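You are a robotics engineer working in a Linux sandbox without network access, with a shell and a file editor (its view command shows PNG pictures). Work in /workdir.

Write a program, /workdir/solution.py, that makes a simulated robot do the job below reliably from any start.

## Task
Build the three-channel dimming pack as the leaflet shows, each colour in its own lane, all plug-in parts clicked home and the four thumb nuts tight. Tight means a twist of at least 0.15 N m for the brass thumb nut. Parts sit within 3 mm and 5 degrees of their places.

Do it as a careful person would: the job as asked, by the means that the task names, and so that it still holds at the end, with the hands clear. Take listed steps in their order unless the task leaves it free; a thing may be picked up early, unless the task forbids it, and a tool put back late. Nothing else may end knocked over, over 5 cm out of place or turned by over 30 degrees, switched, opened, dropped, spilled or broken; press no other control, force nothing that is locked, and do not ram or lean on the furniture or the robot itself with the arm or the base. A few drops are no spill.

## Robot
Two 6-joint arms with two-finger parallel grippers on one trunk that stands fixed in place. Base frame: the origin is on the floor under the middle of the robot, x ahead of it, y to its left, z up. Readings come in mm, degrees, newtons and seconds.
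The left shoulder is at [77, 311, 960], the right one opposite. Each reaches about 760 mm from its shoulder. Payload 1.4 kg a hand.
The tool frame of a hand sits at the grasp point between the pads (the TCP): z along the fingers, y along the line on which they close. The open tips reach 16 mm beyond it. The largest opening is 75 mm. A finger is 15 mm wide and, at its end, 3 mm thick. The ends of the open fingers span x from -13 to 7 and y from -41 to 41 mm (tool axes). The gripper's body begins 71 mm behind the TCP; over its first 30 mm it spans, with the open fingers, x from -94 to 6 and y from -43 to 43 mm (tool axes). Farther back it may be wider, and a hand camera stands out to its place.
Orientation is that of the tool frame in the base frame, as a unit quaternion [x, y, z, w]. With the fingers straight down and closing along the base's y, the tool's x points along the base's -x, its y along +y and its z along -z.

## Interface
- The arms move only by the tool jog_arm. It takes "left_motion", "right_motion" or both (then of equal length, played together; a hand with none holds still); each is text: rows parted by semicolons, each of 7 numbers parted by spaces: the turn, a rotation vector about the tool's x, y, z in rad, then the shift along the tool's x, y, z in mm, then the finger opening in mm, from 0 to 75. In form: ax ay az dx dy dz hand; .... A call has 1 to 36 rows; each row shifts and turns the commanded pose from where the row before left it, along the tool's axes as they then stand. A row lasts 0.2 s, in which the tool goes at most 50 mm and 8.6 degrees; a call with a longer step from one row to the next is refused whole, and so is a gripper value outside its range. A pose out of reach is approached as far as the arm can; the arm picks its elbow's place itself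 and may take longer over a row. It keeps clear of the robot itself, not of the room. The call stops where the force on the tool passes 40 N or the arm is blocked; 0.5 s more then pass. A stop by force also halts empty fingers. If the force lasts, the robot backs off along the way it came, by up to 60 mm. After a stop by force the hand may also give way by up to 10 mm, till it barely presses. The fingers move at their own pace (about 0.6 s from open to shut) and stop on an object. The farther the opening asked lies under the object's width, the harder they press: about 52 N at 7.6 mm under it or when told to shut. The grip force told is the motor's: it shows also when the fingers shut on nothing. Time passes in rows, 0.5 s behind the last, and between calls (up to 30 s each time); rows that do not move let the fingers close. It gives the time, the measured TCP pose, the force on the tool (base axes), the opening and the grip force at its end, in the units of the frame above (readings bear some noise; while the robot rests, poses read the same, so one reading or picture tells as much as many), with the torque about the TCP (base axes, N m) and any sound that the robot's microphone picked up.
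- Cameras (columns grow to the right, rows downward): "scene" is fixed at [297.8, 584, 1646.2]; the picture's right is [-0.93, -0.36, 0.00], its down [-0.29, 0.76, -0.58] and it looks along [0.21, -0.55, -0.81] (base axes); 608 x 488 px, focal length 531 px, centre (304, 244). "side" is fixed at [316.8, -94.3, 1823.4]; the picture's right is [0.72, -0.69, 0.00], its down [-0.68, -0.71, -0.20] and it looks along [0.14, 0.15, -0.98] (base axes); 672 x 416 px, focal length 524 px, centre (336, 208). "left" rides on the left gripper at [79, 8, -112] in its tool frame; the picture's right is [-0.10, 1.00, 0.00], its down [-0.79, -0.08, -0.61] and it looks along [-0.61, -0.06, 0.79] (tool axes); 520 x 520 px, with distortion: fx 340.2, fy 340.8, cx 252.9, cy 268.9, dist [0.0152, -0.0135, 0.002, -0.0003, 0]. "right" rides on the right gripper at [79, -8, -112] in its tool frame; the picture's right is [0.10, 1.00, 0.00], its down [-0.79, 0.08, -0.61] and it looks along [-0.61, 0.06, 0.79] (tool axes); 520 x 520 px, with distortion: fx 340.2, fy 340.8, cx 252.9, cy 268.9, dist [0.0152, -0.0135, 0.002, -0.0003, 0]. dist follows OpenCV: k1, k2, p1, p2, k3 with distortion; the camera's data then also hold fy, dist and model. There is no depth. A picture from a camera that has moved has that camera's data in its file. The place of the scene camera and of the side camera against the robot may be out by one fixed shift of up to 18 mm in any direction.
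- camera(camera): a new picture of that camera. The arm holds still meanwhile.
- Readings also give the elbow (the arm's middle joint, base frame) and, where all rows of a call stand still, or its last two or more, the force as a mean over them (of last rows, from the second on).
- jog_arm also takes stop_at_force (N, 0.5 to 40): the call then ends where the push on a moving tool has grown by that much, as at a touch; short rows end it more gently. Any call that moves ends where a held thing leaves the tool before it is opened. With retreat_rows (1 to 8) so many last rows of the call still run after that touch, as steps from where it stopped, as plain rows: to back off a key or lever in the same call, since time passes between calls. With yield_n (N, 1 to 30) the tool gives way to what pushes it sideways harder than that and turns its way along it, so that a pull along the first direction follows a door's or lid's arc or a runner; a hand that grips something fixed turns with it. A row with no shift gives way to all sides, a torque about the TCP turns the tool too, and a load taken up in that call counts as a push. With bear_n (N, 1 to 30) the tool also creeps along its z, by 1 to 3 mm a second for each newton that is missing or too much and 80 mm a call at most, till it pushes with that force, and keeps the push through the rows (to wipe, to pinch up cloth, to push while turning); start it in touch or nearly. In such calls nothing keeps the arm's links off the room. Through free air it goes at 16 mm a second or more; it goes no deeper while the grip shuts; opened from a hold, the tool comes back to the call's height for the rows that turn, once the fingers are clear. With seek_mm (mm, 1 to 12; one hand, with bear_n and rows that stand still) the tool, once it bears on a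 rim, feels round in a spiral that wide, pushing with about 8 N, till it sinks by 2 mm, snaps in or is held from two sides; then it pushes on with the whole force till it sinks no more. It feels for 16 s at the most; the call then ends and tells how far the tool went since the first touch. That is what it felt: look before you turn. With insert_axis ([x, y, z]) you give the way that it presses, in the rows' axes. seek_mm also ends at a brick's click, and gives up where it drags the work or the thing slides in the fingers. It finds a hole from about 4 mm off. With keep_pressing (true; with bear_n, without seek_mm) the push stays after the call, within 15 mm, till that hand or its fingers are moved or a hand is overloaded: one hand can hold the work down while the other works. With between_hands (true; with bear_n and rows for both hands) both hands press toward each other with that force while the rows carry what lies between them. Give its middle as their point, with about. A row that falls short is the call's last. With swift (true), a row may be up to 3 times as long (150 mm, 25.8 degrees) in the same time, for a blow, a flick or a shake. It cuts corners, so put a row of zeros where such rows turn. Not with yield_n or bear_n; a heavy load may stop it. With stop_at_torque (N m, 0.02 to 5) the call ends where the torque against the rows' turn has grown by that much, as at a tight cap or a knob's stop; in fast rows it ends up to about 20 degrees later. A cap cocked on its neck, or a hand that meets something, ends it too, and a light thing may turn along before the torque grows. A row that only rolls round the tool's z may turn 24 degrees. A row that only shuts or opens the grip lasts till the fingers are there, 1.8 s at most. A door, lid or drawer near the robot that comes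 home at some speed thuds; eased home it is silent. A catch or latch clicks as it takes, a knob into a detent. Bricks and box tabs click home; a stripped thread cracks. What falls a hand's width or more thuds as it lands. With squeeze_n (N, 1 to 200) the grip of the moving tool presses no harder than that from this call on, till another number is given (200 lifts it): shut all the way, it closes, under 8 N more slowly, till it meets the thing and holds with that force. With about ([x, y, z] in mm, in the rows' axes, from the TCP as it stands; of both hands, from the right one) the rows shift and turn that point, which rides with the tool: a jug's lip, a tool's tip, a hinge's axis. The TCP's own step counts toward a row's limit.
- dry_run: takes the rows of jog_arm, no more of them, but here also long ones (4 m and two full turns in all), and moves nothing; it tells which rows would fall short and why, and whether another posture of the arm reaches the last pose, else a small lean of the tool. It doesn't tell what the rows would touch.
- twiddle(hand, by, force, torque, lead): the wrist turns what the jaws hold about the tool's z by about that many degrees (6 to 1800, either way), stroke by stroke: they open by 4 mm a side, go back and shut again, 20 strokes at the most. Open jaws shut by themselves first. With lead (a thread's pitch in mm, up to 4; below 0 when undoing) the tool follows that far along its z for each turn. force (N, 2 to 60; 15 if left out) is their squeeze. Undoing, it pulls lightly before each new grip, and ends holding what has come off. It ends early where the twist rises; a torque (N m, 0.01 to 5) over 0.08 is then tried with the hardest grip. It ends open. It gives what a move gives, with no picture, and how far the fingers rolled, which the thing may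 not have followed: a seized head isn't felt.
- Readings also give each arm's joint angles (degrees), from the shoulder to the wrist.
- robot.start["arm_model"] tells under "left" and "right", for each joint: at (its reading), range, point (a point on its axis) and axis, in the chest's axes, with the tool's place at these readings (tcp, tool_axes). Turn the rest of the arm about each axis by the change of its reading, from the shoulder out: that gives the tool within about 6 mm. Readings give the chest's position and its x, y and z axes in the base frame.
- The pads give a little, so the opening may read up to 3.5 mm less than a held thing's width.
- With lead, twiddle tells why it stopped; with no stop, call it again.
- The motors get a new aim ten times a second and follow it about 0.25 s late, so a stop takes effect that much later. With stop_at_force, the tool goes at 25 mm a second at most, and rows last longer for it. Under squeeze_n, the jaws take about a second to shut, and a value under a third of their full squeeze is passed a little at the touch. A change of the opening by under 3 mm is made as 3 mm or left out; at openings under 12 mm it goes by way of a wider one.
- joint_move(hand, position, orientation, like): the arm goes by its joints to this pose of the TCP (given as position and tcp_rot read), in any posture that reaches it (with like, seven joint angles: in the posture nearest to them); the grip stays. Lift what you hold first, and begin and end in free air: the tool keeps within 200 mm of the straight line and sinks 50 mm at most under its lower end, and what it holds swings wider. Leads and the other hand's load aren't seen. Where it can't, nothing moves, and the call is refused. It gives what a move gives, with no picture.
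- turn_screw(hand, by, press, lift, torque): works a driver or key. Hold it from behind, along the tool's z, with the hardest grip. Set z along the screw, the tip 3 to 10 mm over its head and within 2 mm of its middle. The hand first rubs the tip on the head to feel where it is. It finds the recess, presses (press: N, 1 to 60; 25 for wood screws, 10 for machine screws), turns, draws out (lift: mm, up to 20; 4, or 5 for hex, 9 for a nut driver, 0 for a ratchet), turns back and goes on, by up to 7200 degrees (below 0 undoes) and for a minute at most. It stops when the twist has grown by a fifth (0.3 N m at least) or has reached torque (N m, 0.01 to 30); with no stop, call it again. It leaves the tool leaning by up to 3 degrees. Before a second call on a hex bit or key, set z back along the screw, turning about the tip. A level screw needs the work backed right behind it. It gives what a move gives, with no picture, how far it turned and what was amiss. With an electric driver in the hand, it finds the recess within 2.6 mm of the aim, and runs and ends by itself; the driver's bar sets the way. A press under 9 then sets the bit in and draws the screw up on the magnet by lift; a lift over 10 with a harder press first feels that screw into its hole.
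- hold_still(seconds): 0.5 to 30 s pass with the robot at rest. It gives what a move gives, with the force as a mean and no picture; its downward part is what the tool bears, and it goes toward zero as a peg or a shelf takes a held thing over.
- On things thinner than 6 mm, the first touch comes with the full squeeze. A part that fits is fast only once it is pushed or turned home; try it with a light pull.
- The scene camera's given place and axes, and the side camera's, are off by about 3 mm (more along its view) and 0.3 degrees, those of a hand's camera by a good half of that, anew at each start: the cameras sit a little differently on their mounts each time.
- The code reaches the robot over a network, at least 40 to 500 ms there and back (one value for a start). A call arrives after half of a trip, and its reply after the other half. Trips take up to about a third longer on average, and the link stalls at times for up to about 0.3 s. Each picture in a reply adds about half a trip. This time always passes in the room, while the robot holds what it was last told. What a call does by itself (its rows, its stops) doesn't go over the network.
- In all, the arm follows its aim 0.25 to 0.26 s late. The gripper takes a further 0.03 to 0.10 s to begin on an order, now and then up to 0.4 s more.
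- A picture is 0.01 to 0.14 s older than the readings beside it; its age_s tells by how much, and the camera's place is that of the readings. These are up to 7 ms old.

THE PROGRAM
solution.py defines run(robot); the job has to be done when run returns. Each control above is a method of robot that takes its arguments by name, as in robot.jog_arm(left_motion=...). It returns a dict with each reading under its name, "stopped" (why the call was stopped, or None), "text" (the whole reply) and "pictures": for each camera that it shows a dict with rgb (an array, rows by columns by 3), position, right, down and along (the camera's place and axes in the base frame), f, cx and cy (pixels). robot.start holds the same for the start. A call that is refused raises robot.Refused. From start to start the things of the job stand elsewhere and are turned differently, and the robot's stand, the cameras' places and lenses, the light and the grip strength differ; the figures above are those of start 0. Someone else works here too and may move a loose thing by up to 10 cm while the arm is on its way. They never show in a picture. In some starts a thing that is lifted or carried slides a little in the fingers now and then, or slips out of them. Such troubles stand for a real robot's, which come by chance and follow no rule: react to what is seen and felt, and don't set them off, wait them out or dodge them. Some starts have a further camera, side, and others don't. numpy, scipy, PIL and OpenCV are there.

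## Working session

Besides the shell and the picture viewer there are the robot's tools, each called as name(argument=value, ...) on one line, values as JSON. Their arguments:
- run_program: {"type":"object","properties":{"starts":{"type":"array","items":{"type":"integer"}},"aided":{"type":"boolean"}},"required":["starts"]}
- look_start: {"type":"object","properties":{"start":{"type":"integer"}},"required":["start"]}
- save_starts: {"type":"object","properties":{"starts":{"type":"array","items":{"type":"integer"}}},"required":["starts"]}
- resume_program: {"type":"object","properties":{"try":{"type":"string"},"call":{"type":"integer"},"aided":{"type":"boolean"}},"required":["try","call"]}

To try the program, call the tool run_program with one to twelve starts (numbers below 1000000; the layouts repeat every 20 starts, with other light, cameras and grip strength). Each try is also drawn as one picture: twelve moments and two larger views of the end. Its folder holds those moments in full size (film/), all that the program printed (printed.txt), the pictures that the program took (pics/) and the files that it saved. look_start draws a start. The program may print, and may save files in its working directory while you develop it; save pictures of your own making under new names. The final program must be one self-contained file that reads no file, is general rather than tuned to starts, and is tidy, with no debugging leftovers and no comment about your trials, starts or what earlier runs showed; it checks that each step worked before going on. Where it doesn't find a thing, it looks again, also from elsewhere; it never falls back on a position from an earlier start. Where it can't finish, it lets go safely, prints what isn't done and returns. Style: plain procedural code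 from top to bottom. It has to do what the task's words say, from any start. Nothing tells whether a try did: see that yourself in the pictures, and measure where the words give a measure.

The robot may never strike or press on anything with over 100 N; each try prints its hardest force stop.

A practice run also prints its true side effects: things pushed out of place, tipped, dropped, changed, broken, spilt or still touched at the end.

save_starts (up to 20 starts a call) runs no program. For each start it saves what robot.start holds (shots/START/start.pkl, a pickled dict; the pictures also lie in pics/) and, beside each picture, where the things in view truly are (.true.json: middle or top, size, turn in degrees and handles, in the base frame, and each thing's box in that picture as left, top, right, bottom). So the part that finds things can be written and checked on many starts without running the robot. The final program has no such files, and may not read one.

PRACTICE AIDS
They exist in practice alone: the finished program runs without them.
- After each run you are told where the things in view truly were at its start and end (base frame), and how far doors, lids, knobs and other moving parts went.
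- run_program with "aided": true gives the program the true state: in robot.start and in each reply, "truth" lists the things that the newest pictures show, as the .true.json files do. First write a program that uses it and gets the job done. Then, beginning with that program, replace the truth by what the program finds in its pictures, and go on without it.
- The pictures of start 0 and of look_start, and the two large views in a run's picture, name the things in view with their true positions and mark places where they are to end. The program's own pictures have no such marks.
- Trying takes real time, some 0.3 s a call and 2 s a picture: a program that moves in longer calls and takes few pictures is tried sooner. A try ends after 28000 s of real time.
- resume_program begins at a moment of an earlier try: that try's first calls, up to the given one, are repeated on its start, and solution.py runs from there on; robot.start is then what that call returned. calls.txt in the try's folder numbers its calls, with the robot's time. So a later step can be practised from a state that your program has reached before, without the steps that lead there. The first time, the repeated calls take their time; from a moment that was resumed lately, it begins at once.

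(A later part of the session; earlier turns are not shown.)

```bash
cd /workdir; cat src/65_find.py src/68_stock.py
```

```text
# ---------------------------------------------------------------------------------------------------- recognising parts

HIDDEN = 9
OUTWARD = circle(1, 0, count=16)[:, :2]
LIES = np.array([about(2, yaw * DEG) @ Rotation.align_vectors([UP], [unit(np.array(up, float))])[0].as_matrix()
                 for up in itertools.product((0, 1), (0, 1), (1, 0, -1)) if any(up) for yaw in range(0, 360, 30)])


def colour_labels(view):
    """For each pixel 1 + the index of its colour, 0 for mat and wood, or HIDDEN where the hand is."""
    if 'labels' not in view:
        red, green, blue = np.moveaxis(view['image'] / np.float32(state[view['hand']]['grey']) + .025, -1, 0)
        warm, cool = np.log(red / green), np.log(blue / green)
        masks = dict(white=(cool > -.38) & (np.abs(warm - .11) < .14) & ((cool - warm < -.2) & (green > .3) | (green > 1.35)),
                     yellow=(cool < np.maximum(-.3 - 1.25 * warm, -.85)) & (warm > -.15), blue=cool > .2,
                     red=warm > .25 - .8 * np.minimum(cool, 0), green=(warm < -.2) & (cool < .08))
        view['labels'] = np.zeros(warm.shape, np.uint8)
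        for colour, mask in masks.items():
            mask = cv2.medianBlur(np.uint8(mask), 3)
            for way, size in ((cv2.MORPH_OPEN, 5 if colour == 'white' else 3), (cv2.MORPH_CLOSE, 3)):
                mask = cv2.morphologyEx(mask, way, np.ones((size, size)))
            view['labels'][mask > 0] = 1 + COLOURS.index(colour)
        paint_out(view, view['labels'], [(gripper_shape(round(view['gap']))['solids'], view['tool'])], 3)
    return view['labels']


def paint_out(view, labels, things, margin):
    """Marks the (solids, pose) things, and so many pixels round them, as hidden."""
    for solids, pose in things:
        for points in solids:
            points = carry(pose, points)
            if ((points - view['camera'][:3, 3]) @ view['camera'][:3, 2]).min() > 5:
                outline = cv2.convexHull(np.clip(project(view, points), -3000, 3000).round().astype(np.int32))
                cv2.fillConvexPoly(labels, outline, HIDDEN)
                cv2.polylines(labels, [outline], True, HIDDEN, 2 * margin + 1)
    return labels


def labels_at(view, labels, points):
    pixels = project(view, points).round().astype(int)
    inside = ((pixels > 1) & (pixels < np.array(labels.shape[::-1]) - 2)).all(-1)
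    return np.where(inside, labels[pixels[..., 1] * inside, pixels[..., 0] * inside], HIDDEN)


def outline_map(view, colour, others):
    """Signed distance to the outline of a colour's patches, its slopes, and where something else may hide that outline."""
    labels = paint_out(view, colour_labels(view).copy(), others, 0)
    own = np.uint8(labels == 1 + COLOURS.index(colour))
    hidden = cv2.dilate(np.uint8((labels > 0) & (own == 0)), np.ones((5, 5)))
    hidden[[0, 1, -2, -1]] = hidden[:, [0, 1, -2, -1]] = 1
    for outline in cv2.findContours(own, cv2.RETR_CCOMP, cv2.CHAIN_APPROX_SIMPLE)[0]:
        if cv2.contourArea(outline) < 500:
            cv2.fillPoly(own, [outline], 1)
    outside, inside = (np.minimum(cv2.distanceTransform(mask, cv2.DIST_L2, 5), 99) for mask in (1 - own, own))
    distance = cv2.GaussianBlur(outside - inside + own - .5, (0, 0), 1)
    return np.dstack([distance, *np.gradient(distance)[::-1], np.float32(hidden)])


def fit_outlines(views, maps, body, poses, prior):
    """Slides many poses of a convex body onto the outlines. Gives poses, each view's shifts and misfits, best first."""
    start, shifts = poses, np.zeros((len(poses), len(views), 3))
    firmness = np.diag(np.r_[np.zeros(6), np.full(3 * len(views), VIEW_SHIFT ** -2 if len(views) > 1 else 1e4)])
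    firmness[:6, :6] = np.linalg.inv(prior)
    for stage, blur in enumerate((16, 12, 9, 7, 5, 4, 3, 3, 2.5, 2, 2, 1.5, 1.5, 1.5)):
        moves, errors, seen = [], [], []
        for k, (view, outlines) in enumerate(zip(views, maps)):
            corners = carry(poses, body)
            tips = (project(view, corners) @ OUTWARD.T).argmax(1)
            tips = np.take_along_axis(corners, tips[..., None], 1)
            points = np.concatenate([(tips * share + np.roll(tips, 1, 1) * (1 - share)) for share in (.2, .5, .8)], 1)
            local = carry(inverse(view['camera']), points + shifts[:, k, None])
            found = sample(outlines, project(view, points + shifts[:, k, None]))
            pull = np.concatenate([found[..., 1:3], -(found[..., 1:3] * local[..., :2]).sum(-1, keepdims=True) / local[..., 2:]], -1)
            pull = pull * view['focal'][0] / local[..., 2:] @ view['camera'][:3, :3].T
            moves.append(np.concatenate([pull, np.cross(points - poses[:, None, :3, 3], pull),
                                         np.kron(np.arange(len(views)) == k, pull)], -1))
            errors.append(found[..., 0])
            seen.append((found[..., 3] < .5) * np.tile(np.linalg.norm(tips - np.roll(tips, 1, 1), axis=-1) + 2, 3))
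            seen[-1] /= np.tile(np.linalg.norm(tips - np.roll(tips, 1, 1), axis=-1) + 2, 3).sum(1, keepdims=True)
        moves, errors, seen = (np.concatenate(column, 1) for column in (moves, errors, seen))
        nearness = 1 / (1 + (errors / blur) ** 2)
        misfit = .5 + (seen * (.5 - nearness)).sum(1) / len(views) + .004 * (shifts ** 2).sum(-1).mean(1)
        weighted = np.swapaxes(moves * (40 * seen * nearness ** 2 / blur ** 2)[..., None], 1, 2)
        home = np.hstack([step_between(poses, start), -shifts.reshape(len(poses), -1)])
        damping = np.diag(np.r_[np.zeros(3), np.full(3, 1e4 if stage < 2 else 4), np.zeros(3 * len(views))])
        steps = np.linalg.solve(weighted @ moves + firmness + damping, (home @ firmness)[..., None] - weighted @ errors[..., None])[..., 0]
        order = np.argsort(misfit)[:None if stage < 5 else 50]
        poses, shifts, start = nudged(poses, steps[:, :6])[order], (shifts + steps[:, 6:].reshape(shifts.shape))[order], start[order]
    return poses, shifts, misfit[order]


def shifted(views, shifts):
    return [dict(view, camera=frame(-shift) @ view['camera'], tool=frame(-shift) @ view['tool']) for view, shift in zip(views, shifts)]


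def common_shift(views, point, shifts):
    """The one shift that best stands for the views' own, which count only across their lines of sight."""
    sights = unit(np.array([view['camera'][:3, 3] for view in views]) - point)
    across = np.eye(3) - .97 * sights[:, :, None] * sights[:, None]
    return np.linalg.solve(across.sum(0), (across @ shifts[..., None]).sum(0))[:, 0]


def mark_evidence(views, name, pose, blockers):
    """From -1 to 1: whether the kind's marks show where the pose puts them. 0 where no view faces them."""
    votes, weights = [0.], [.15]
    for view, mark in itertools.product(views, KINDS[name]['marks']):
        spot = carry(pose, [mark])
        facing = unit(view['camera'][:3, 3] - spot[0]) @ pose[:3, 2] * np.sign(mark[2])
        if facing > .2 and in_sight(view, spot, blockers)[0]:
            face = [0, 0, np.clip(mark[2], -12 if name == 'dimmer' else -99, 12 if name == 'dimmer' else 99)]
            around = face + circle(1, 0, count=12) * np.where(KINDS[name]['round'], 5.5, KINDS[name]['size'] / 2 - 2.5)
            plain = np.median(np.log(sample(view['image'], project(view, carry(pose, around))) + 8), 0)
            near = np.log(sample(view['image'], project(view, carry(pose, mark + circle(.8, 0, count=6)))) + 8)
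            votes.append(np.clip((np.abs(near - plain).max() - .42) / .2, -1, 1))
            weights.append(min(facing, .5) ** 2 * 4)
    return float(np.dot(votes, weights) / sum(weights))


def boss_evidence(views, pose, blockers):
    """From -1 to 1: whether a level nut's top is as plain, or as broken by the boss, as the pose has it."""
    face, contrasts = pose[:3, 3] + np.vstack([circle(radius, 4.5, count=24) for radius in (6, 8, 10)]), []
    for view in views:
        seen = in_sight(view, face, blockers)
        if abs(pose[2, 2]) > .93 and seen.mean() > .6:
            shades = np.log(sample(view['image'], project(view, face))[seen].sum(-1) + 20)
            contrasts.append(np.ptp(np.percentile(shades, (8, 92))))
    return float(np.clip((.29 - min(contrasts, default=.29)) / .12, -1, 1) * np.sign(pose[2, 2]))


def ground_under(point):
    """Height of the mat or the table under a point."""
    local = carry(inverse(state['station']), [point])[0, :2]
    on_mat = ((local > MAT[:, :2].min(0)) & (local < MAT[:, :2].max(0))).all()
    return BOARD_Z - (MAT_DROP if on_mat else TABLE_DROP)


def levelled(name, pose, within=7 * DEG):
    """The pose with a face, or a round body's side, made level; None if it leans more than that."""
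    up = pose[2, :3]
    if KINDS[name]['round'] and abs(up[2]) < .7:
        target = unit(up * [1, 1, 0])
    else:
        target = np.sign(up) * (np.arange(3) == np.abs(up).argmax())
    axis = np.cross(target, up)
    return pose @ frame(turn=rotation(unit(axis) * math.asin(np.linalg.norm(axis)))) if up @ target > math.cos(within) else None


def same_lie(name, first, second):
    alike = np.abs((first[:3, :3] * second[:3, :3]).sum(0)) > .94
    return first[:3, 2] @ second[:3, 2] > .94 and (KINDS[name]['round'] or alike.all()) and np.linalg.norm(first[:3, 3] - second[:3, 3]) < 6


def blockers_of(part=None):
    return [(CASE, state['case'])] + [(other['shape'], other['pose']) for other in state['parts'] if other is not part]


def rising_past(blockers, point):
    """The solids of the blockers that reach about as high as a point, with their poses."""
    return [([points for points in shape['solids'] if carry(pose, points)[:, 2].max() > point[2] - 5], pose)
            for shape, pose in blockers]


def identify(views, colour, point, names):
    """The likeliest part of that colour near the point, as a dict with its kind, pose and score."""
    views = sorted((view for view in views if labels_at(view, colour_labels(view), point) != HIDDEN),
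                   key=lambda view: np.linalg.norm(view['camera'][:3, 3] - point))[:6]
    if len(views) < 2:
        return None
    others = [(shape, pose) for shape, pose in blockers_of() if np.linalg.norm(pose[:3, 3] - point) < np.abs(shape['corners']).max() + 80]
    maps = [outline_map(view, colour, rising_past(others, point)) for view in views]
    options = []
    for name in names:
        kept = []
        for pose, shifts, misfit in zip(*fit_outlines(views, maps, KINDS[name]['body'], frame(point, LIES), spread(10, 40))):
            if len(kept) < 8 and not any(same_lie(name, pose, other) for *_, other in kept):
                kept.append((misfit, name, shifts, pose))
        options += kept
    options.sort(key=lambda option: option[0])
    found = []
    for misfit, name, shifts, pose in [option for option in options if option[0] < options[0][0] + .15][:8]:
        shape, level = KINDS[name]['shape'], levelled(name, pose, 12 * DEG)
        for start, lean in [(pose, 4)] + ([] if level is None else [(level, .3)]):
            fit = fit_edges(shifted(views, shifts), shape, start, spread(1, (lean, lean, 3)), others, (3, 2.5), 6)
            aligned = shifted(views, shifts + fit['shifts'])
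            marks = mark_evidence(aligned, name, fit['pose'], others)
            if name == 'nut':
                marks += boss_evidence(aligned, fit['pose'], others)
            placed = frame(common_shift(views, point, shifts + fit['shifts'])) @ fit['pose']
            sunk = ground_under(placed[:3, 3]) - carry(placed, shape['corners'])[:, 2].min()
            resting = lean < 1 and -4 < sunk < 7
            placed = raised(placed, max(.5 * sunk * resting, sunk - 1))
            found.append(dict(kind=name, colour=colour, shape=shape, pose=placed, resting=resting,
                              #D marks=marks, misfit=misfit, match=fit['match'], sunk=sunk,
                              score=fit['match'] - misfit + .15 * marks + .06 * resting - .02 * max(sunk - 4, 0)))
    found.sort(key=lambda part: -part['score'])
    rivals = [part['score'] for part in found if part['kind'] != found[0]['kind'] or part['pose'][:3, 2] @ found[0]['pose'][:3, 2] < .8]
    return dict(found[0], lead=found[0]['score'] - max(rivals, default=-1))


def strange_spots(views, grid, known, open_floor=True):
    """Points of a grid, with their colours, where the views agree on something that is not known yet. Clearest first."""
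    points = grid.reshape(-1, 3)
    votes = np.zeros((HIDDEN + 1, len(points)), np.float32)
    for view in views:
        votes[labels_at(view, paint_out(view, colour_labels(view).copy(), known, 4), points), np.arange(len(points))] += 1
    spots = []
    for index, colour in enumerate(COLOURS):
        share = open_floor * (votes[index + 1] / (votes[:HIDDEN].sum(0) + .7)).reshape(grid.shape[:3])
        share = cv2.GaussianBlur(share, (0, 0), .8).ravel() * bool(missing(colour))
        places, share = points[share > .42], share[share > .42]
        while len(places):
            middle = places[share.argmax()]
            for _ in range(4):
                near = np.linalg.norm(places - middle, axis=1) < (13 if colour == 'yellow' else 20)
                middle = np.average(places[near], 0, (share[near] - .4) ** 2)
            spots.append((share.max() + near.sum() / 500, colour, middle))
            rest = (np.linalg.norm((places - middle)[:, :2], axis=1) > (17 if colour == 'yellow' else 25)) & (share < share.max())
            places, share = places[rest], share[rest]
    return [spot[1:] for spot in sorted(spots, key=lambda spot: -spot[0])]


def lattice(xs, ys, zs):
    return np.stack(np.meshgrid(np.arange(*xs, 4.), np.arange(*ys, 4.), zs, indexing='ij'), -1)


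def spots_on_table(views):
    grid = lattice((-244, 230), (-500, 500), np.array([5, 16, 25, 34]) - TABLE_DROP)
    open_floor = (grid[..., 0] < 132) | (np.abs(grid[..., 1] + 10) > 255) & (grid[..., 1] < 430)
    known = [([block(136, 236, -MAT_DROP, RIM)], state['case'])] + obstacles()[3:]
    return strange_spots(views, carry(state['station'], grid), known, open_floor)


def spots_in_case(views):
    heights = np.array([8, 16]) + RIM + 3 if fitted_at(PLATE_SEAT) else np.array([7, 15, 23, 31, 39])
    grid = carry(state['case'], lattice((-68, 69), (-116, 117), heights))
    return strange_spots(views, grid, rising_past(blockers_of(), grid[0, 0, 0]))


# ---------------------------------------------------------------------------------------------------- keeping stock

QUANTITIES = dict(outlet=3, fuse=3, dimmer=1, nut=4, lens=1, knob=1)


def parts_of(name, colour=None):
    return [part for part in state['parts'] if part['kind'] == name and colour in (None, part['colour'])]


def loose(parts):
    return [part for part in parts if not part.get('fitted')]


def fitted_at(seat):
    """The part that has been fitted at a seat of the case, or None."""
    place = (state['case'] @ seat)[:3, 3]
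    return next((part for part in state['parts'] if part.get('fitted') and np.linalg.norm(part['pose'][:3, 3] - place) < 3), None)


def forget(part):
    state['parts'] = [other for other in state['parts'] if other is not part]


def missing(colour):
    """The kinds of which a part of this colour has not been found."""
    return [name for name in KINDS if colour in KINDS[name]['colours'] and len(parts_of(name, colour)) < QUANTITIES[name]]


def nearer_hand(point):
    return min(HANDS, key=lambda hand: np.linalg.norm(SHOULDER[hand] - point))


def close_views(hand, point, angles=((-55, 40), (0, 10), (55, 40)), distance=195):
    take_turn(hand)
    views = [look_at(hand, point, bearing(hand, point) + turn * DEG, slant * DEG, distance, 75.) for turn, slant in angles]
    return [view for view in views if view]


def examine(colour, point, names):
    """Identifies a part from close by, with more views of its top where it could lie either way."""
    hand = nearer_hand(point)
    views = close_views(hand, point)
    part = identify(views, colour, point, names)
    for turn in (0, 180, 90, 270):
        if not part or part['score'] < -.15 or part['lead'] > .1 and part['score'] > .3:
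            break
        top = part['pose'][:3, 2]
        view = look_at(hand, part['pose'][:3, 3], math.atan2(-top[1], -top[0]) + turn * DEG, 55 * DEG, 195, 75.)
        views += [view] if view else []
        part = identify(views, colour, part['pose'][:3, 3], names) or part
    #D log('  examined',part and brief(part),len(views),'views')
    return dict(part, examined=True) if part and part['score'] > 0 else None


def look_closely(part):
    """What a close look makes of a part that is only roughly known; None if nothing is there."""
    if part.get('examined'):
        return part
    forget(part)
    colour = part['colour']
    names = [name for name in KINDS if name == part['kind'] or not part.get('staged') and colour in KINDS[name]['colours']
             and (name in missing(colour) or loose(parts_of(name, colour)))]
    found = examine(colour, part['pose'][:3, 3], names)
    if found and found['kind'] not in missing(colour):
        forget(min(loose(parts_of(found['kind'], colour)), key=lambda other: (other.get('examined', False), other['score'])))
    if found:
        state['parts'].append(dict(part, **found))
        return state['parts'][-1]


def take_stock(views, spots):
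    """Adds the parts that are not known yet and lie at one of the spots."""
    for closely in (False, True):
        for colour, point in spots(views)[:12 if closely else 40]:
            taken = any(np.linalg.norm(part['pose'][:3, 3] - point) < 13 for part in state['parts'])
            if missing(colour) and not taken:
                part = examine(colour, point, missing(colour)) if closely else identify(views, colour, point, missing(colour))
                if part and (closely or part['score'] > .25 and (part['lead'] > .1 or part['kind'] != 'dimmer')):
                    state['parts'].append(part)
                    #D log('  found',brief(part))
        if not any(map(missing, COLOURS)):
            return


def guess_plate(view):
    """Poses that the plate may have, judged by its red and blue rings."""
    eye, rings, guesses = view['camera'][:3, 3], {'red': [], 'blue': []}, []
    for colour in rings:
        mask = np.uint8(colour_labels(view) == 1 + COLOURS.index(colour))
        for outline in cv2.findContours(mask, cv2.RETR_LIST, cv2.CHAIN_APPROX_NONE)[0]:
            points = on_level(view, outline[:, 0], BOARD_Z + 15)
            radii = np.linalg.norm(points - points.mean(0), axis=1)
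            if 13 < radii.mean() < 26 and radii.std() < 2.5:
                rings[colour].append(points.mean(0))
    for red, blue in itertools.product(*rings.values()):
        if 100 < np.linalg.norm(red - blue) < 155:
            middle = eye + ((red + blue) / 2 - eye) * 2 * LANES[0] / np.linalg.norm(red - blue)
            guesses.append(frame(middle, about(2, math.atan2(blue[0] - red[0], red[1] - blue[1]))) @ frame([35, 0, 0]))
    return guesses


def find_plate(views):
    fits = [fit_edges([view], PLATE, guess, prior, (), reaches, tries) for view in views for guess in guess_plate(view)
            for prior, reaches, tries in ((spread(4, 1), (10, 4, 2.5), 30), (spread(8, (6, 10, 2)), (24, 6, 2.5), 150))]
    fit = max(fits, key=lambda fit: fit['match'] * min(fit['count'] / 300, 1), default=None)
    if fit and fit['match'] > .5:
        state['parts'].append(dict(kind='plate', colour='black', shape=PLATE, pose=fit['pose'], resting=False))
        state['rack'] = state['rack'] or [carry(inverse(state['station']) @ fit['pose'], block(132, 232, -20, -3))]
        #D log('  found',brief(state['parts'][-1]),fit['match'],fit['count'])


def survey(hand, spots):
    take_turn(hand)
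    views = []
    for x, y, turn, slant in spots:
        point = carry(state['station'], [[x, y, -MAT_DROP]])[0]
        views.append(look_at(hand, point, bearing(hand, point) + turn * DEG, slant * DEG, 300, 75.))
    return [view for view in views if view]


def search():
    """Looks over the whole mat with both hands, and into the case if something is still missing then."""
    near, far = ((-165, -45, 25), (-165, 45, 25), (-70, 0, 5)), ((50, -35, 30), (50, 35, 30))
    views = survey('right', [(x, y, turn, slant) for y in (-330, -170) for x, turn, slant in near + far[:1]])
    views += survey('left', [(x, y, turn, slant) for y in (0, 170, 340) for x, turn, slant in near + far * (y > 0)])
    if not parts_of('plate'):
        find_plate(views)
    take_stock(views, spots_on_table)
    if state['counted'] and (any(map(missing, COLOURS)) or not parts_of('plate')):
        middle = state['case'][:3, 3]
        views = close_views(nearer_hand(middle), middle, ((-60, 25), (0, 5), (0, 35), (60, 25)), 290)
        if not parts_of('plate'):
            find_plate(views)
        take_stock(views, spots_in_case)
    state['counted'] = len(state['parts'])
```

```bash
cd /workdir; cat src/70_grasp.py src/75_handle.py
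```

```text
# ---------------------------------------------------------------------------------------------------- choosing grasps

PINCH = np.array([-1., 0., 8.])
PAD = np.array([[x, 0, z] for x in np.arange(-7.5, 6, 1.5) for z in np.arange(-9, 14, 1.5)])
HALF_TURN = frame(turn=about(2, np.array([0, math.pi])))
OPENING, APPROACH, NO = 9., 26., -1e3


def grasps_of(name):
    """Tool poses in a part's frame, with the widths gripped, a merit, and a family that tells axis and angle."""
    if ('grasps', name) not in state:
        size, is_round, found = KINDS[name]['size'], KINDS[name]['round'], []
        for axis in (1,) if is_round else (1, 0):
            half = np.array([3.5 if is_round else size[1 - axis] / 2, size[2] / 2])
            offsets = [(u, 0, v) for u in np.arange(-6, 7, 2) for v in np.arange(-4, 5) * max(half[1] / 4, 2)]
            angles = np.repeat(np.arange(-180, 180, 4), len(offsets))
            poses = frame(np.tile(offsets, (90, 1)), tool_turn(0., angles * DEG)) @ frame(-PINCH)
            pads = carry(poses, PAD)[..., ::2]
            touch = (np.abs(pads) < half - .7).all(-1)
            share = touch.sum(1) * 1.5 ** 2 / min(170, 4 * (half - .7).prod())
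            middle = (pads * touch[..., None]).sum(1) / np.maximum(touch.sum(1), 1)[:, None]
            merit = 2 * np.minimum(share, 1) - np.abs(middle) @ [.1, .03] - .4 * (size[axis] < 15)
            keep = share > .36
            found.append((frame(turn=about(2, (1 - axis) * math.pi / 2)) @ poses[keep], np.full(keep.sum(), size[axis]),
                          merit[keep], angles[keep] + 1000 * axis))
        state['grasps', name] = dict(zip(('poses', 'widths', 'merits', 'families'), map(np.concatenate, zip(*found))))
    return state['grasps', name]


def symmetries(name):
    return frame(turn=about(2, np.arange(0, 360, 12) * DEG)) if KINDS[name]['round'] else HALF_TURN


def room_at(poses, gaps, tops):
    """Clearance of the open hand at each pose, over a height map or else over level ground at height 0."""
    room = np.zeros(len(poses))
    for gap in np.unique(gaps):
        points = hand_points(gap)
        for chunk in np.array_split(np.flatnonzero(gaps == gap), 1 + len(poses) // 2000):
            room[chunk] = clearance(tops, poses[chunk], points) if tops is not None else (poses[chunk, 2, :3] @ points.T).min(1) + poses[chunk, 2, 3]
    return room


def ease(hand, poses, gaps, tops, wanted=True):
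    """How well the hand can take each pose: about 0 at best, NO where it can't. Without a hand, reach is not checked."""
    scores, gaps = np.full(poses.shape[:-2], NO), np.broadcast_to(gaps, poses.shape[:-2])
    able = (poses[..., 2, 2] < -.55) & (np.abs(poses[..., 2, 1]) < .8) & wanted
    slack = np.full(able.sum(), 99.)
    if hand:
        slack = np.minimum(joint_slack(hand, poses[able]), joint_slack(hand, raised(poses[able], APPROACH)))
    able[able], slack = slack > 2, slack[slack > 2]
    room = room_at(poses[able], gaps[able], tops)
    merit = -np.maximum(1 - slack / 12, 0) ** 2 - np.maximum(1 - room / 4, 0) - .8 * (1 + poses[able][:, 2, 2])
    scores[able] = np.where(room > 1.2, merit, NO)
    return scores


def ease_at_seat(hand, poses, gaps, tops, wanted):
    """The same where a part is fitted: there the camera should look from above, and the arm should be short."""
    tilt = np.arcsin(-poses[..., 2, 0].clip(-1, 1)) / DEG
    reach = np.linalg.norm(poses[..., :2, 3] - SHOULDER[hand][:2], axis=-1)
    return ease(hand, poses, gaps, tops, wanted) - np.maximum((tilt - 12) / 20, 0) ** 2 - np.maximum((reach - 400) / 160, 0) ** 2


def best_of_families(scores, families, count):
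    """Indices of the best feasible grasps, one of each family, spread over the families."""
    order = np.argsort(-scores)
    order = order[scores[order] > NO / 2]
    order = order[np.sort(np.unique(families[order], return_index=True)[1])]
    return order if len(order) <= count else order[np.sort(np.unique(families[order] // 16, return_index=True)[1])][:count]


def grounded(name, turn):
    """The part with that turn, its lowest point at height 0."""
    return raised(frame(turn=turn), -(turn[..., 2, :] @ KINDS[name]['shape']['corners'].T).min(-1))


def setting_down(name, rest):
    """For each grasp: how well it sets the part down in a resting pose, and the tool's pose for that.

    Where the hand can't lean far enough, the part is let go a little tipped and falls the rest of the way.
    """
    grasps = grasps_of(name)
    axes = (rest @ grasps['poses'])[:, :3, 1]
    tips = np.array([0, 3, -3, 6, -6, 9, -9, 12, -12, 15, -15])[:, None] * DEG
    turns = rotation((tips[..., None] * axes).reshape(-1, 3)).reshape(len(tips), -1, 3, 3) @ rest[:3, :3]
    tools = raised(grounded(name, turns), .6) @ grasps['poses']
    scores = ease(None, tools, grasps['widths'] + OPENING, None, np.abs(axes[:, 2]) < .1) - (tips / (11 * DEG)) ** 2
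    return scores.max(0), np.take_along_axis(tools, scores.argmax(0)[None, :, None, None], 0)[0]


def free_places(part):
    """Frames on the mat, turned every way, with nothing close by."""
    spots = np.array([[x, y, -MAT_DROP] for x in np.arange(-170, 90, 26) for y in np.arange(-350, 350, 28)])
    spots = frame(carry(state['station'], spots))
    tops = height_map(obstacles([part]) + state['reserved'], 4)
    spots = spots[clearance(tops, spots, np.vstack([circle(radius, 1, count=16) for radius in (0, 14, 28)])) > 0]
    return (spots[:, None] @ frame(turn=about(2, np.arange(0, 360, 20) * DEG))).reshape(-1, 4, 4)


def plan_staging(part, now, rest, wanted, tops):
    """The best way to set the part down, in a resting pose, where a wanted grasp can take it up again."""
    grasps, places = grasps_of(part['kind']), free_places(part)
    gaps = grasps['widths'] + OPENING
    setting, tools = setting_down(part['kind'], rest)
    takes, puts = np.full(len(places), NO), []
    for hand in HANDS:
        for turned in rest @ HALF_TURN:
            scores = wanted[hand] + grasps['merits'] + ease(None, turned @ grasps['poses'], gaps, None, wanted[hand] > NO / 2)
            for k in best_of_families(scores, grasps['families'], 5):
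                takes = np.maximum(takes, scores[k] + ease(hand, places @ turned @ grasps['poses'][k], gaps[k], tops, takes < scores[k]))
    for hand in HANDS:
        scores = now[hand].max(0) + grasps['merits'] + setting
        for k in best_of_families(scores, grasps['families'], 6):
            total = scores[k] + takes + ease(hand, places @ tools[k], gaps[k], tops, takes > NO / 2)
            total -= np.linalg.norm(places[:, :3, 3] - part['pose'][:3, 3], axis=1) / 1500
            puts.append((total.max(), hand, k, places[total.argmax()]))
    score, hand, k, place = max(puts, key=lambda put: put[0], default=(NO,) * 4)
    if score < NO / 2:
        return None
    turned = symmetries(part['kind'])[now[hand][:, k].argmax()]
    return dict(score=score, hand=hand, turned=turned, grasp=grasps['poses'][k], width=grasps['widths'][k],
                release=place @ tools[k] @ inverse(grasps['poses'][k]), rest=place @ rest)


def hidden(hand, poses, tops):
    """Whether something stands between each grasp point and the camera of the hand that hovers over it."""
    eyes = (raised(poses, APPROACH) @ camera_mount(hand))[..., :3, 3]
    sight = np.moveaxis(np.linspace(poses[..., :3, 3], eyes, 16)[2:], 0, -2)
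    return clearance(tops, np.eye(4), sight) < 0


def ways_to_take(name, pose, tops):
    """For each hand: how well each grasp takes the part up, for each of its symmetries.

    After a setback the scores are shuffled a little, so that another way gets its turn.
    """
    grasps, ways = grasps_of(name), {}
    poses = pose @ symmetries(name)[:, None] @ grasps['poses']
    whims = .3 * min(state['setbacks'], 3) * np.random.default_rng(state['setbacks']).normal(size=(2, 80))
    for hand, whim in zip(HANDS, whims):
        ways[hand] = ease(hand, poses, grasps['widths'] + OPENING, tops) + whim[(grasps['families'] + 180) // 20]
        able = ways[hand] > NO / 2
        ways[hand][able] -= 1.5 * hidden(hand, poses[able], tops)
    return ways


def plan_on_side(part, now, tops):
    """A way to lay the part on a side from which it can be stood upright."""
    name = part['kind']
    uprighting = dict.fromkeys(HANDS, setting_down(name, grounded(name, np.eye(3)))[0])
    plans = [plan_staging(part, now, grounded(name, about(axis, side * math.pi / 2)), uprighting, tops)
             for axis in ((1,) if KINDS[name]['round'] else (0, 1)) for side in (-1, 1)]
    return max(filter(None, plans), key=lambda plan: plan['score'], default=None)


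def plan_aside(part):
    """A way to move a part to a free place, upright if that can be had.

    Where no grasp fits, the part is taken farther from the robot than its middle, or askew so that the closing
    fingers turn or right it.
    """
    name, tops = part['kind'], height_map(obstacles([part]))
    steep = grasps_of(name)['poses'][:, 2, 2] < -.99
    lies = [part['pose']] + ([] if part['resting'] else [levelled(name, part['pose'], math.pi / 2)])
    twists = (0,) if KINDS[name]['round'] else (0, 15, -15, 30, -30, 45, -45)
    turns = [nudged(lie, [0, 0, 0, 0, 0, twist * DEG]) for lie in lies for twist in twists]
    ways = [(shift + np.linalg.norm(step_between(part['pose'], turned)) * KINDS[name]['size'].max(), shift, turned)
            for shift in (0, 3, 6, 9) for turned in turns]
    for askew, shift, turned in sorted(ways, key=lambda way: way[0] + way[1]):
        now = ways_to_take(name, frame([shift, 0, 0]) @ turned, tops)
        if max(scores.max() for scores in now.values()) < NO / 2:
            continue
        plan = (plan_staging(part, now, grounded(name, np.eye(3)), dict.fromkeys(HANDS, np.where(steep, 0, NO)), tops)
                or plan_on_side(part, now, tops)
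                or plan_staging(part, now, grounded(name, turned[:3, :3]), dict.fromkeys(HANDS, 0. * steep), tops))
        if plan:
            held = turned @ plan['turned']
            return dict(plan, turned=inverse(part['pose']) @ held, grasp=frame(shift * held[0, :3]) @ plan['grasp'],
                        askew=round(askew, 1))


def plan_putting_away(hand):
    """A way to be rid of the held part: on a free place close by, or else where it came from."""
    part = state[hand]['held']
    if part['kind'] in KINDS:
        lie = grounded(part['kind'], levelled(part['kind'], part['pose'], math.pi / 2)[:3, :3])
        rests, tops = free_places(part) @ lie, height_map(obstacles())
        distances = np.linalg.norm((rests - tool_pose(hand))[:, :3, 3], axis=1)
        for height in (.6, 4, 8):
            scores = ease(hand, raised(rests, height) @ inverse(part['grip']), part['gap'] + OPENING, tops) - distances / 500
            if scores.max(initial=NO) > NO / 2:
                return dict(hand=hand, release=raised(rests[scores.argmax()], height), rest=rests[scores.argmax()])
    return dict(hand=hand, release=part['pose'], rest=part['pose'])


def plan_move(part, seat):
    """How to bring a part to its seat, or a step nearer to it: a plan with a release pose is such a step."""
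    name, grasps = part['kind'], grasps_of(part['kind'])
    turns, tops = symmetries(name)[:, None], height_map(obstacles([part]))
    now = ways_to_take(name, part['pose'], tops)
    on_axis = (np.abs(grasps['families'] - 1008) <= 12) & (np.abs(carry(grasps['poses'], [PINCH])[:, 0, 0]) < 1)
    margin = (2, 3.5)[state['setbacks'] % 2] * (name in SOCKETS)
    there = {hand: ease_at_seat(hand, seat @ turns @ grasps['poses'], grasps['widths'] + 5, tops + margin, on_axis | (name != 'nut'))
             for hand in HANDS}
    if name == 'nut':
        there = {hand: scores + np.minimum((scores > NO / 2).sum(0) - 13, 0) / 5 for hand, scores in there.items()}
    totals = {hand: now[hand].max(0) + there[hand].max(0) + grasps['merits'] for hand in HANDS}
    hand = max(HANDS, key=lambda hand: totals[hand].max())
    k = totals[hand].argmax()
    direct = dict(score=totals[hand][k], hand=hand, turned=turns[now[hand][:, k].argmax(), 0], grasp=grasps['poses'][k],
                  width=grasps['widths'][k], seat=seat @ turns[there[hand][:, k].argmax(), 0])
    ideal = max((there[hand] + grasps['merits']).max() for hand in HANDS)
    if direct['score'] > -1.5 and there[hand][:, k].max() + grasps['merits'][k] > ideal - .9:
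        return direct
    plan = plan_staging(part, now, grounded(name, np.eye(3)), {hand: there[hand].max(0) for hand in HANDS}, tops)
    if direct['score'] > -1.5 and not (plan and plan['score'] > 1 and not part.get('staged')):
        return direct
    plan = plan or plan_on_side(part, now, tops)
    return direct if direct['score'] > NO / 2 and (not plan or part.get('staged', 0) > 3) else plan


# ---------------------------------------------------------------------------------------------------- handling parts

RUN_UP, LIGHT_GRIP, FULL_GRIP = 18., 12, 200


def turned_spread(turn, covariance):
    """A covariance given in a frame's axes, in outer axes."""
    both = np.kron(np.eye(2), turn)
    return both @ covariance @ both.T


def refit(view, part, pose, *priors):
    """The pose at which one view shows a part, or None. Each further prior is looser, and has to fit clearly better."""
    others = [(shape, place) for shape, place in blockers_of(part)
              if np.linalg.norm(place[:3, 3] - pose[:3, 3]) < np.abs(shape['corners']).max() + 80]
    if part['kind'] == 'plate':
        fit = fit_edges([view], PLATE, pose, priors[-1], (), (14, 5, 2.5), 40)
        #D log('    refit plate match %.2f n %d'%(fit['match'],fit['count']),step_between(pose,fit['pose'])/U6)
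        return fit['pose'] if fit['match'] > .45 else None
    in_front = rising_past(others, pose[:3, 3]) if 'grip' not in part else []
    outlines, body, fits = [outline_map(view, part['colour'], in_front)], KINDS[part['kind']]['body'], []
    for rank, prior in enumerate(priors):
        guess = fit_outlines([view], outlines, body, pose[None], prior)[0][0]
        for fit in (fit_edges([view], part['shape'], pose, prior, others, (10, 4, 2.5), 24),
                    fit_edges([view], part['shape'], pose, prior, others, (4, 2.5), 1, guess)):
            misfit = fit_outlines([view], outlines, body, fit['pose'][None], spread(.01, .01))[2][0]
            fits.append(dict(fit, score=fit['match'] - misfit - .12 * rank))
    fit = max(fits, key=lambda fit: fit['score'])
    labels = labels_at(view, colour_labels(view), carry(fit['pose'], .6 * body))
    coloured = (labels == 1 + COLOURS.index(part['colour'])).sum() / max((labels != HIDDEN).sum(), 1)
    #D log('    refit',part['kind'],np.array([f['score'] for f in fits]),'match %.2f n %d col %.2f'%(fit['match'],fit['count'],coloured),step_between(pose,fit['pose'])/U6)
    return fit['pose'] if fit['match'] > (.35 if coloured > .5 else .55) else None


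def along_sight(camera, pose, height):
    """The shift along a camera's line of sight that raises a pose by so much."""
    sight = unit((pose - camera)[:3, 3])
    return height * sight / min(sight[2], -.4)


def check_grip(view, fresh=False):
    """Makes sure that the part is still held, and measures whether it has slid in the fingers.

    One view tells little about depth and lean, so unless the grip is fresh they count only together with a shift
    across the line of sight.
    """
    part, turn, doubt = state[view['hand']]['held'], view['tool'][:3, :3], .9 if fresh else .25
    if abs(view['gap'] - part['gap']) > 3:
        raise Trouble(f'the {part["kind"]} has slipped')
    steady = turned_spread(turn, spread(doubt, (.1, 2 * doubt, .1)))
    slid = turned_spread(turn, spread((1.5, doubt, 1.5), (.1, 6, .1))) + spread((0, 0, 3), 0)
    before = view['tool'] @ part['grip']
    pose = refit(view, part, before, steady, slid)
    if pose is not None:
        step, sight = step_between(before, pose), unit((before - view['camera'])[:3, 3])
        depth = step[:3] @ sight
        if np.linalg.norm(step[:3] - depth * sight) < max(1.5, .3 * abs(depth)):
            step[:3] -= (.5 if fresh else 1) * depth * sight
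            step[3:] /= 1 if fresh else max(1, np.linalg.norm(step[3:]) / (1.5 * DEG))
        part['grip'] = inverse(view['tool']) @ nudged(before, step)


def creep(hand, goal, within=.6, pace=.3):
    """Goes straight to a goal close by, and settles there."""
    for _ in range(3):
        if np.linalg.norm(tool_pose(hand)[:3, 3] - goal[:3, 3]) > 3:
            follow(hand, straight(hand, tool_pose(hand), goal), pace, learn=.7)
    settle(hand, goal, within)
    #D log('    creep',step_between(tool_pose(hand),goal)/U6)


def pick(part, plan):
    """Takes a part up from where it lies."""
    hand, hold = plan['hand'], plan['turned'] @ plan['grasp']
    take_turn(hand)
    askew = plan.get('askew', 0)
    travel(hand, raised(part['pose'] @ hold, APPROACH), min(plan['width'] + OPENING + askew, 75.))
    doubt = spread((3, 3, 1), (.5, .5, 3)) if part['resting'] else spread((3, 3, 1.5), (2, 2, 3))
    view = look(hand)
    pose = refit(view, part, part['pose'], doubt)
    forget(part)
    if pose is None and not hidden(hand, part['pose'] @ hold, height_map(obstacles())):
        raise Trouble(f'the {part["kind"]} is no longer there')
    pose = part['pose'] if pose is None else pose
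    if part['kind'] in KINDS and KINDS[part['kind']]['round']:
        pose = frame(along_sight(view['camera'], pose, -.8 * (pose - part['pose'])[2, 3])) @ pose
    creep(hand, raised(pose @ hold, APPROACH), 1.5)
    creep(hand, pose @ hold, .8)
    gap = set_gap(hand, 0, squeeze_n=LIGHT_GRIP if askew else FULL_GRIP)
    #D log('    shut',gap,'for',plan['width'],reading(hand,'grasp_force'))
    if not -4.5 < gap - plan['width'] < 2.5 + askew:
        raise Trouble(f'the fingers missed the {part["kind"]}')
    landed = carry(inverse(pose @ hold), [tool_pose(hand)[:3, 3]])[0]
    part.update(pose=pose @ plan['turned'], grip=frame(-landed * [1, 0, 1]) @ inverse(plan['grasp']), gap=gap)
    state[hand]['held'] = part
    follow(hand, straight(hand, tool_pose(hand), raised(pose @ hold, APPROACH)), .3)
    check_grip(look(hand), fresh=True)


def let_go(hand, pose, opening):
    """Opens the fingers, notes where the part stays, and draws the hand up."""
    part = state[hand].pop('held')
    del part['grip']
    part['pose'] = pose
    state['parts'].append(part)
    set_gap(hand, reading(hand, 'finger_gap') + opening)
    follow(hand, straight(hand, tool_pose(hand), raised(tool_pose(hand), APPROACH)), .3)


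def set_down(plan):
    """Puts the held part on the mat, to be taken again in another way."""
    hand = plan['hand']
    part = state[hand]['held']
    travel(hand, raised(plan['release'] @ inverse(part['grip']), 14))
    check_grip(look(hand))
    creep(hand, raised(plan['release'] @ inverse(part['grip']), -1.2), 1.5)
    part.update(examined=False, staged=part.get('staged', 0) + 1, resting=True)
    let_go(hand, plan['rest'], OPENING + 3)


def deflection(hand, force, point, torque=(0, 0, 0)):
    """How far past their place the joints must be aimed to exert a force at a point, and a torque in N mm."""
    return arm_jacobian(hand, read_joints(hand), point).T @ np.r_[force, torque] / STIFFNESS * 1.07


def move_case(pose):
    """Notes that the case, with all that is fitted to it, stands elsewhere."""
    pose = case_pose([*pose[:2, 3], rotation_vector(pose[:3, :3])[2]])
    for part in state['parts']:
        if part.get('fitted'):
            part['pose'] = pose @ inverse(state['case']) @ part['pose']
    state['case'] = pose


def see_case(view):
    """The pose at which a view shows the case, going by the plate once that is on."""
    held, plate = state[view['hand']].get('held'), fitted_at(PLATE_SEAT)
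    blockers = blockers_of(plate)[1:] + ([(held['shape'], view['tool'] @ held['grip'])] if held else [])
    shape, place = (PLATE, PLATE_SEAT) if plate else (CASE, np.eye(4))
    for shift, reaches, tries in ((2.5, (10, 5, 3), 20), (8, (30, 8, 3), 150)):
        prior = spread((shift, shift, 2.5), (.4, .4, shift / 3))
        fit = fit_edges([view], shape, state['case'] @ place, prior, blockers, reaches, tries)
        #D log('    case match %.2f n %d'%(fit['match'],fit['count']),step_between(state['case']@place,fit['pose'])/U6)
        if fit['count'] > 60 and fit['match'] > .52:
            move_case(fit['pose'] @ inverse(place))
            return fit['pose'] @ inverse(place)
    raise Trouble('the case could not be made out')


def check_reach(hand, goal, bias):
    """Refuses a goal that the arm can't take with the grip that it has, or keeps missing."""
    if joint_slack(hand, goal) < -1 or np.linalg.norm(bias[:3]) > 14:
        raise Trouble(f'the {hand} arm cannot bring the {state[hand]["held"]["kind"]} to its seat')


def come_down(hand, goal, bias, depth=0.):
    """Descends evenly on the goal, aimed off by a bias, and on past it by a depth."""
    check_reach(hand, goal, bias)
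    joints = straight(hand, raised(nudged(goal, bias), RUN_UP), raised(nudged(goal, bias), -depth))
    top = readings_for(hand, raised(nudged(goal, bias), RUN_UP))
    lag = state[hand]['droop'] + FRICTION * np.clip((joints[-1] - top) / (.8 * DEG), -1, 1)
    rows = [paced(hand, [state[hand]['aim'], top + state[hand]['droop']], .4), paced(hand, np.vstack([top, joints]) + lag, .13)]
    if not play(hand, np.vstack(rows)):
        raise Trouble(f'the {hand} arm was stopped: {state["reply"]["stopped"]}')


def sight_seat(hand, seat):
    """Where one view shows a seat, and the step from there to the held part."""
    view = look(hand)
    check_grip(view)
    seen = (state['case'] if state[hand]['held']['kind'] == 'plate' else see_case(view)) @ seat
    return seen, step_between(seen, view['tool'] @ state[hand]['held']['grip'])


def line_up(hand, seat, height):
    """Rehearses the descent on a seat, by views that show both part and seat.

    Gives the seat as these views place it, and the bias with which the tool has to be aimed.
    """
    part, seen, bias = state[hand]['held'], state['case'] @ seat, np.zeros(6)
    check_reach(hand, raised(seen, height) @ inverse(part['grip']), bias)
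    travel(hand, raised(seen, height + RUN_UP) @ inverse(part['grip']))
    for count in range(1, 6):
        goal = raised(seen, height + 3 * (count == 1)) @ inverse(part['grip'])
        come_down(hand, goal, bias)
        miss = step_between(tool_pose(hand), goal)
        bias += miss * (.9, .55, .45, .45, .45)[count - 1]
        now, off = sight_seat(hand, seat)
        seen = nudged(seen, step_between(seen, now) / min(count, 2))
        #D log('    line_up miss',miss/U6,'off',off/U6)
        if count > 1 and np.linalg.norm(miss[:2]) < 1.3:
            break
    return seen, bias
```

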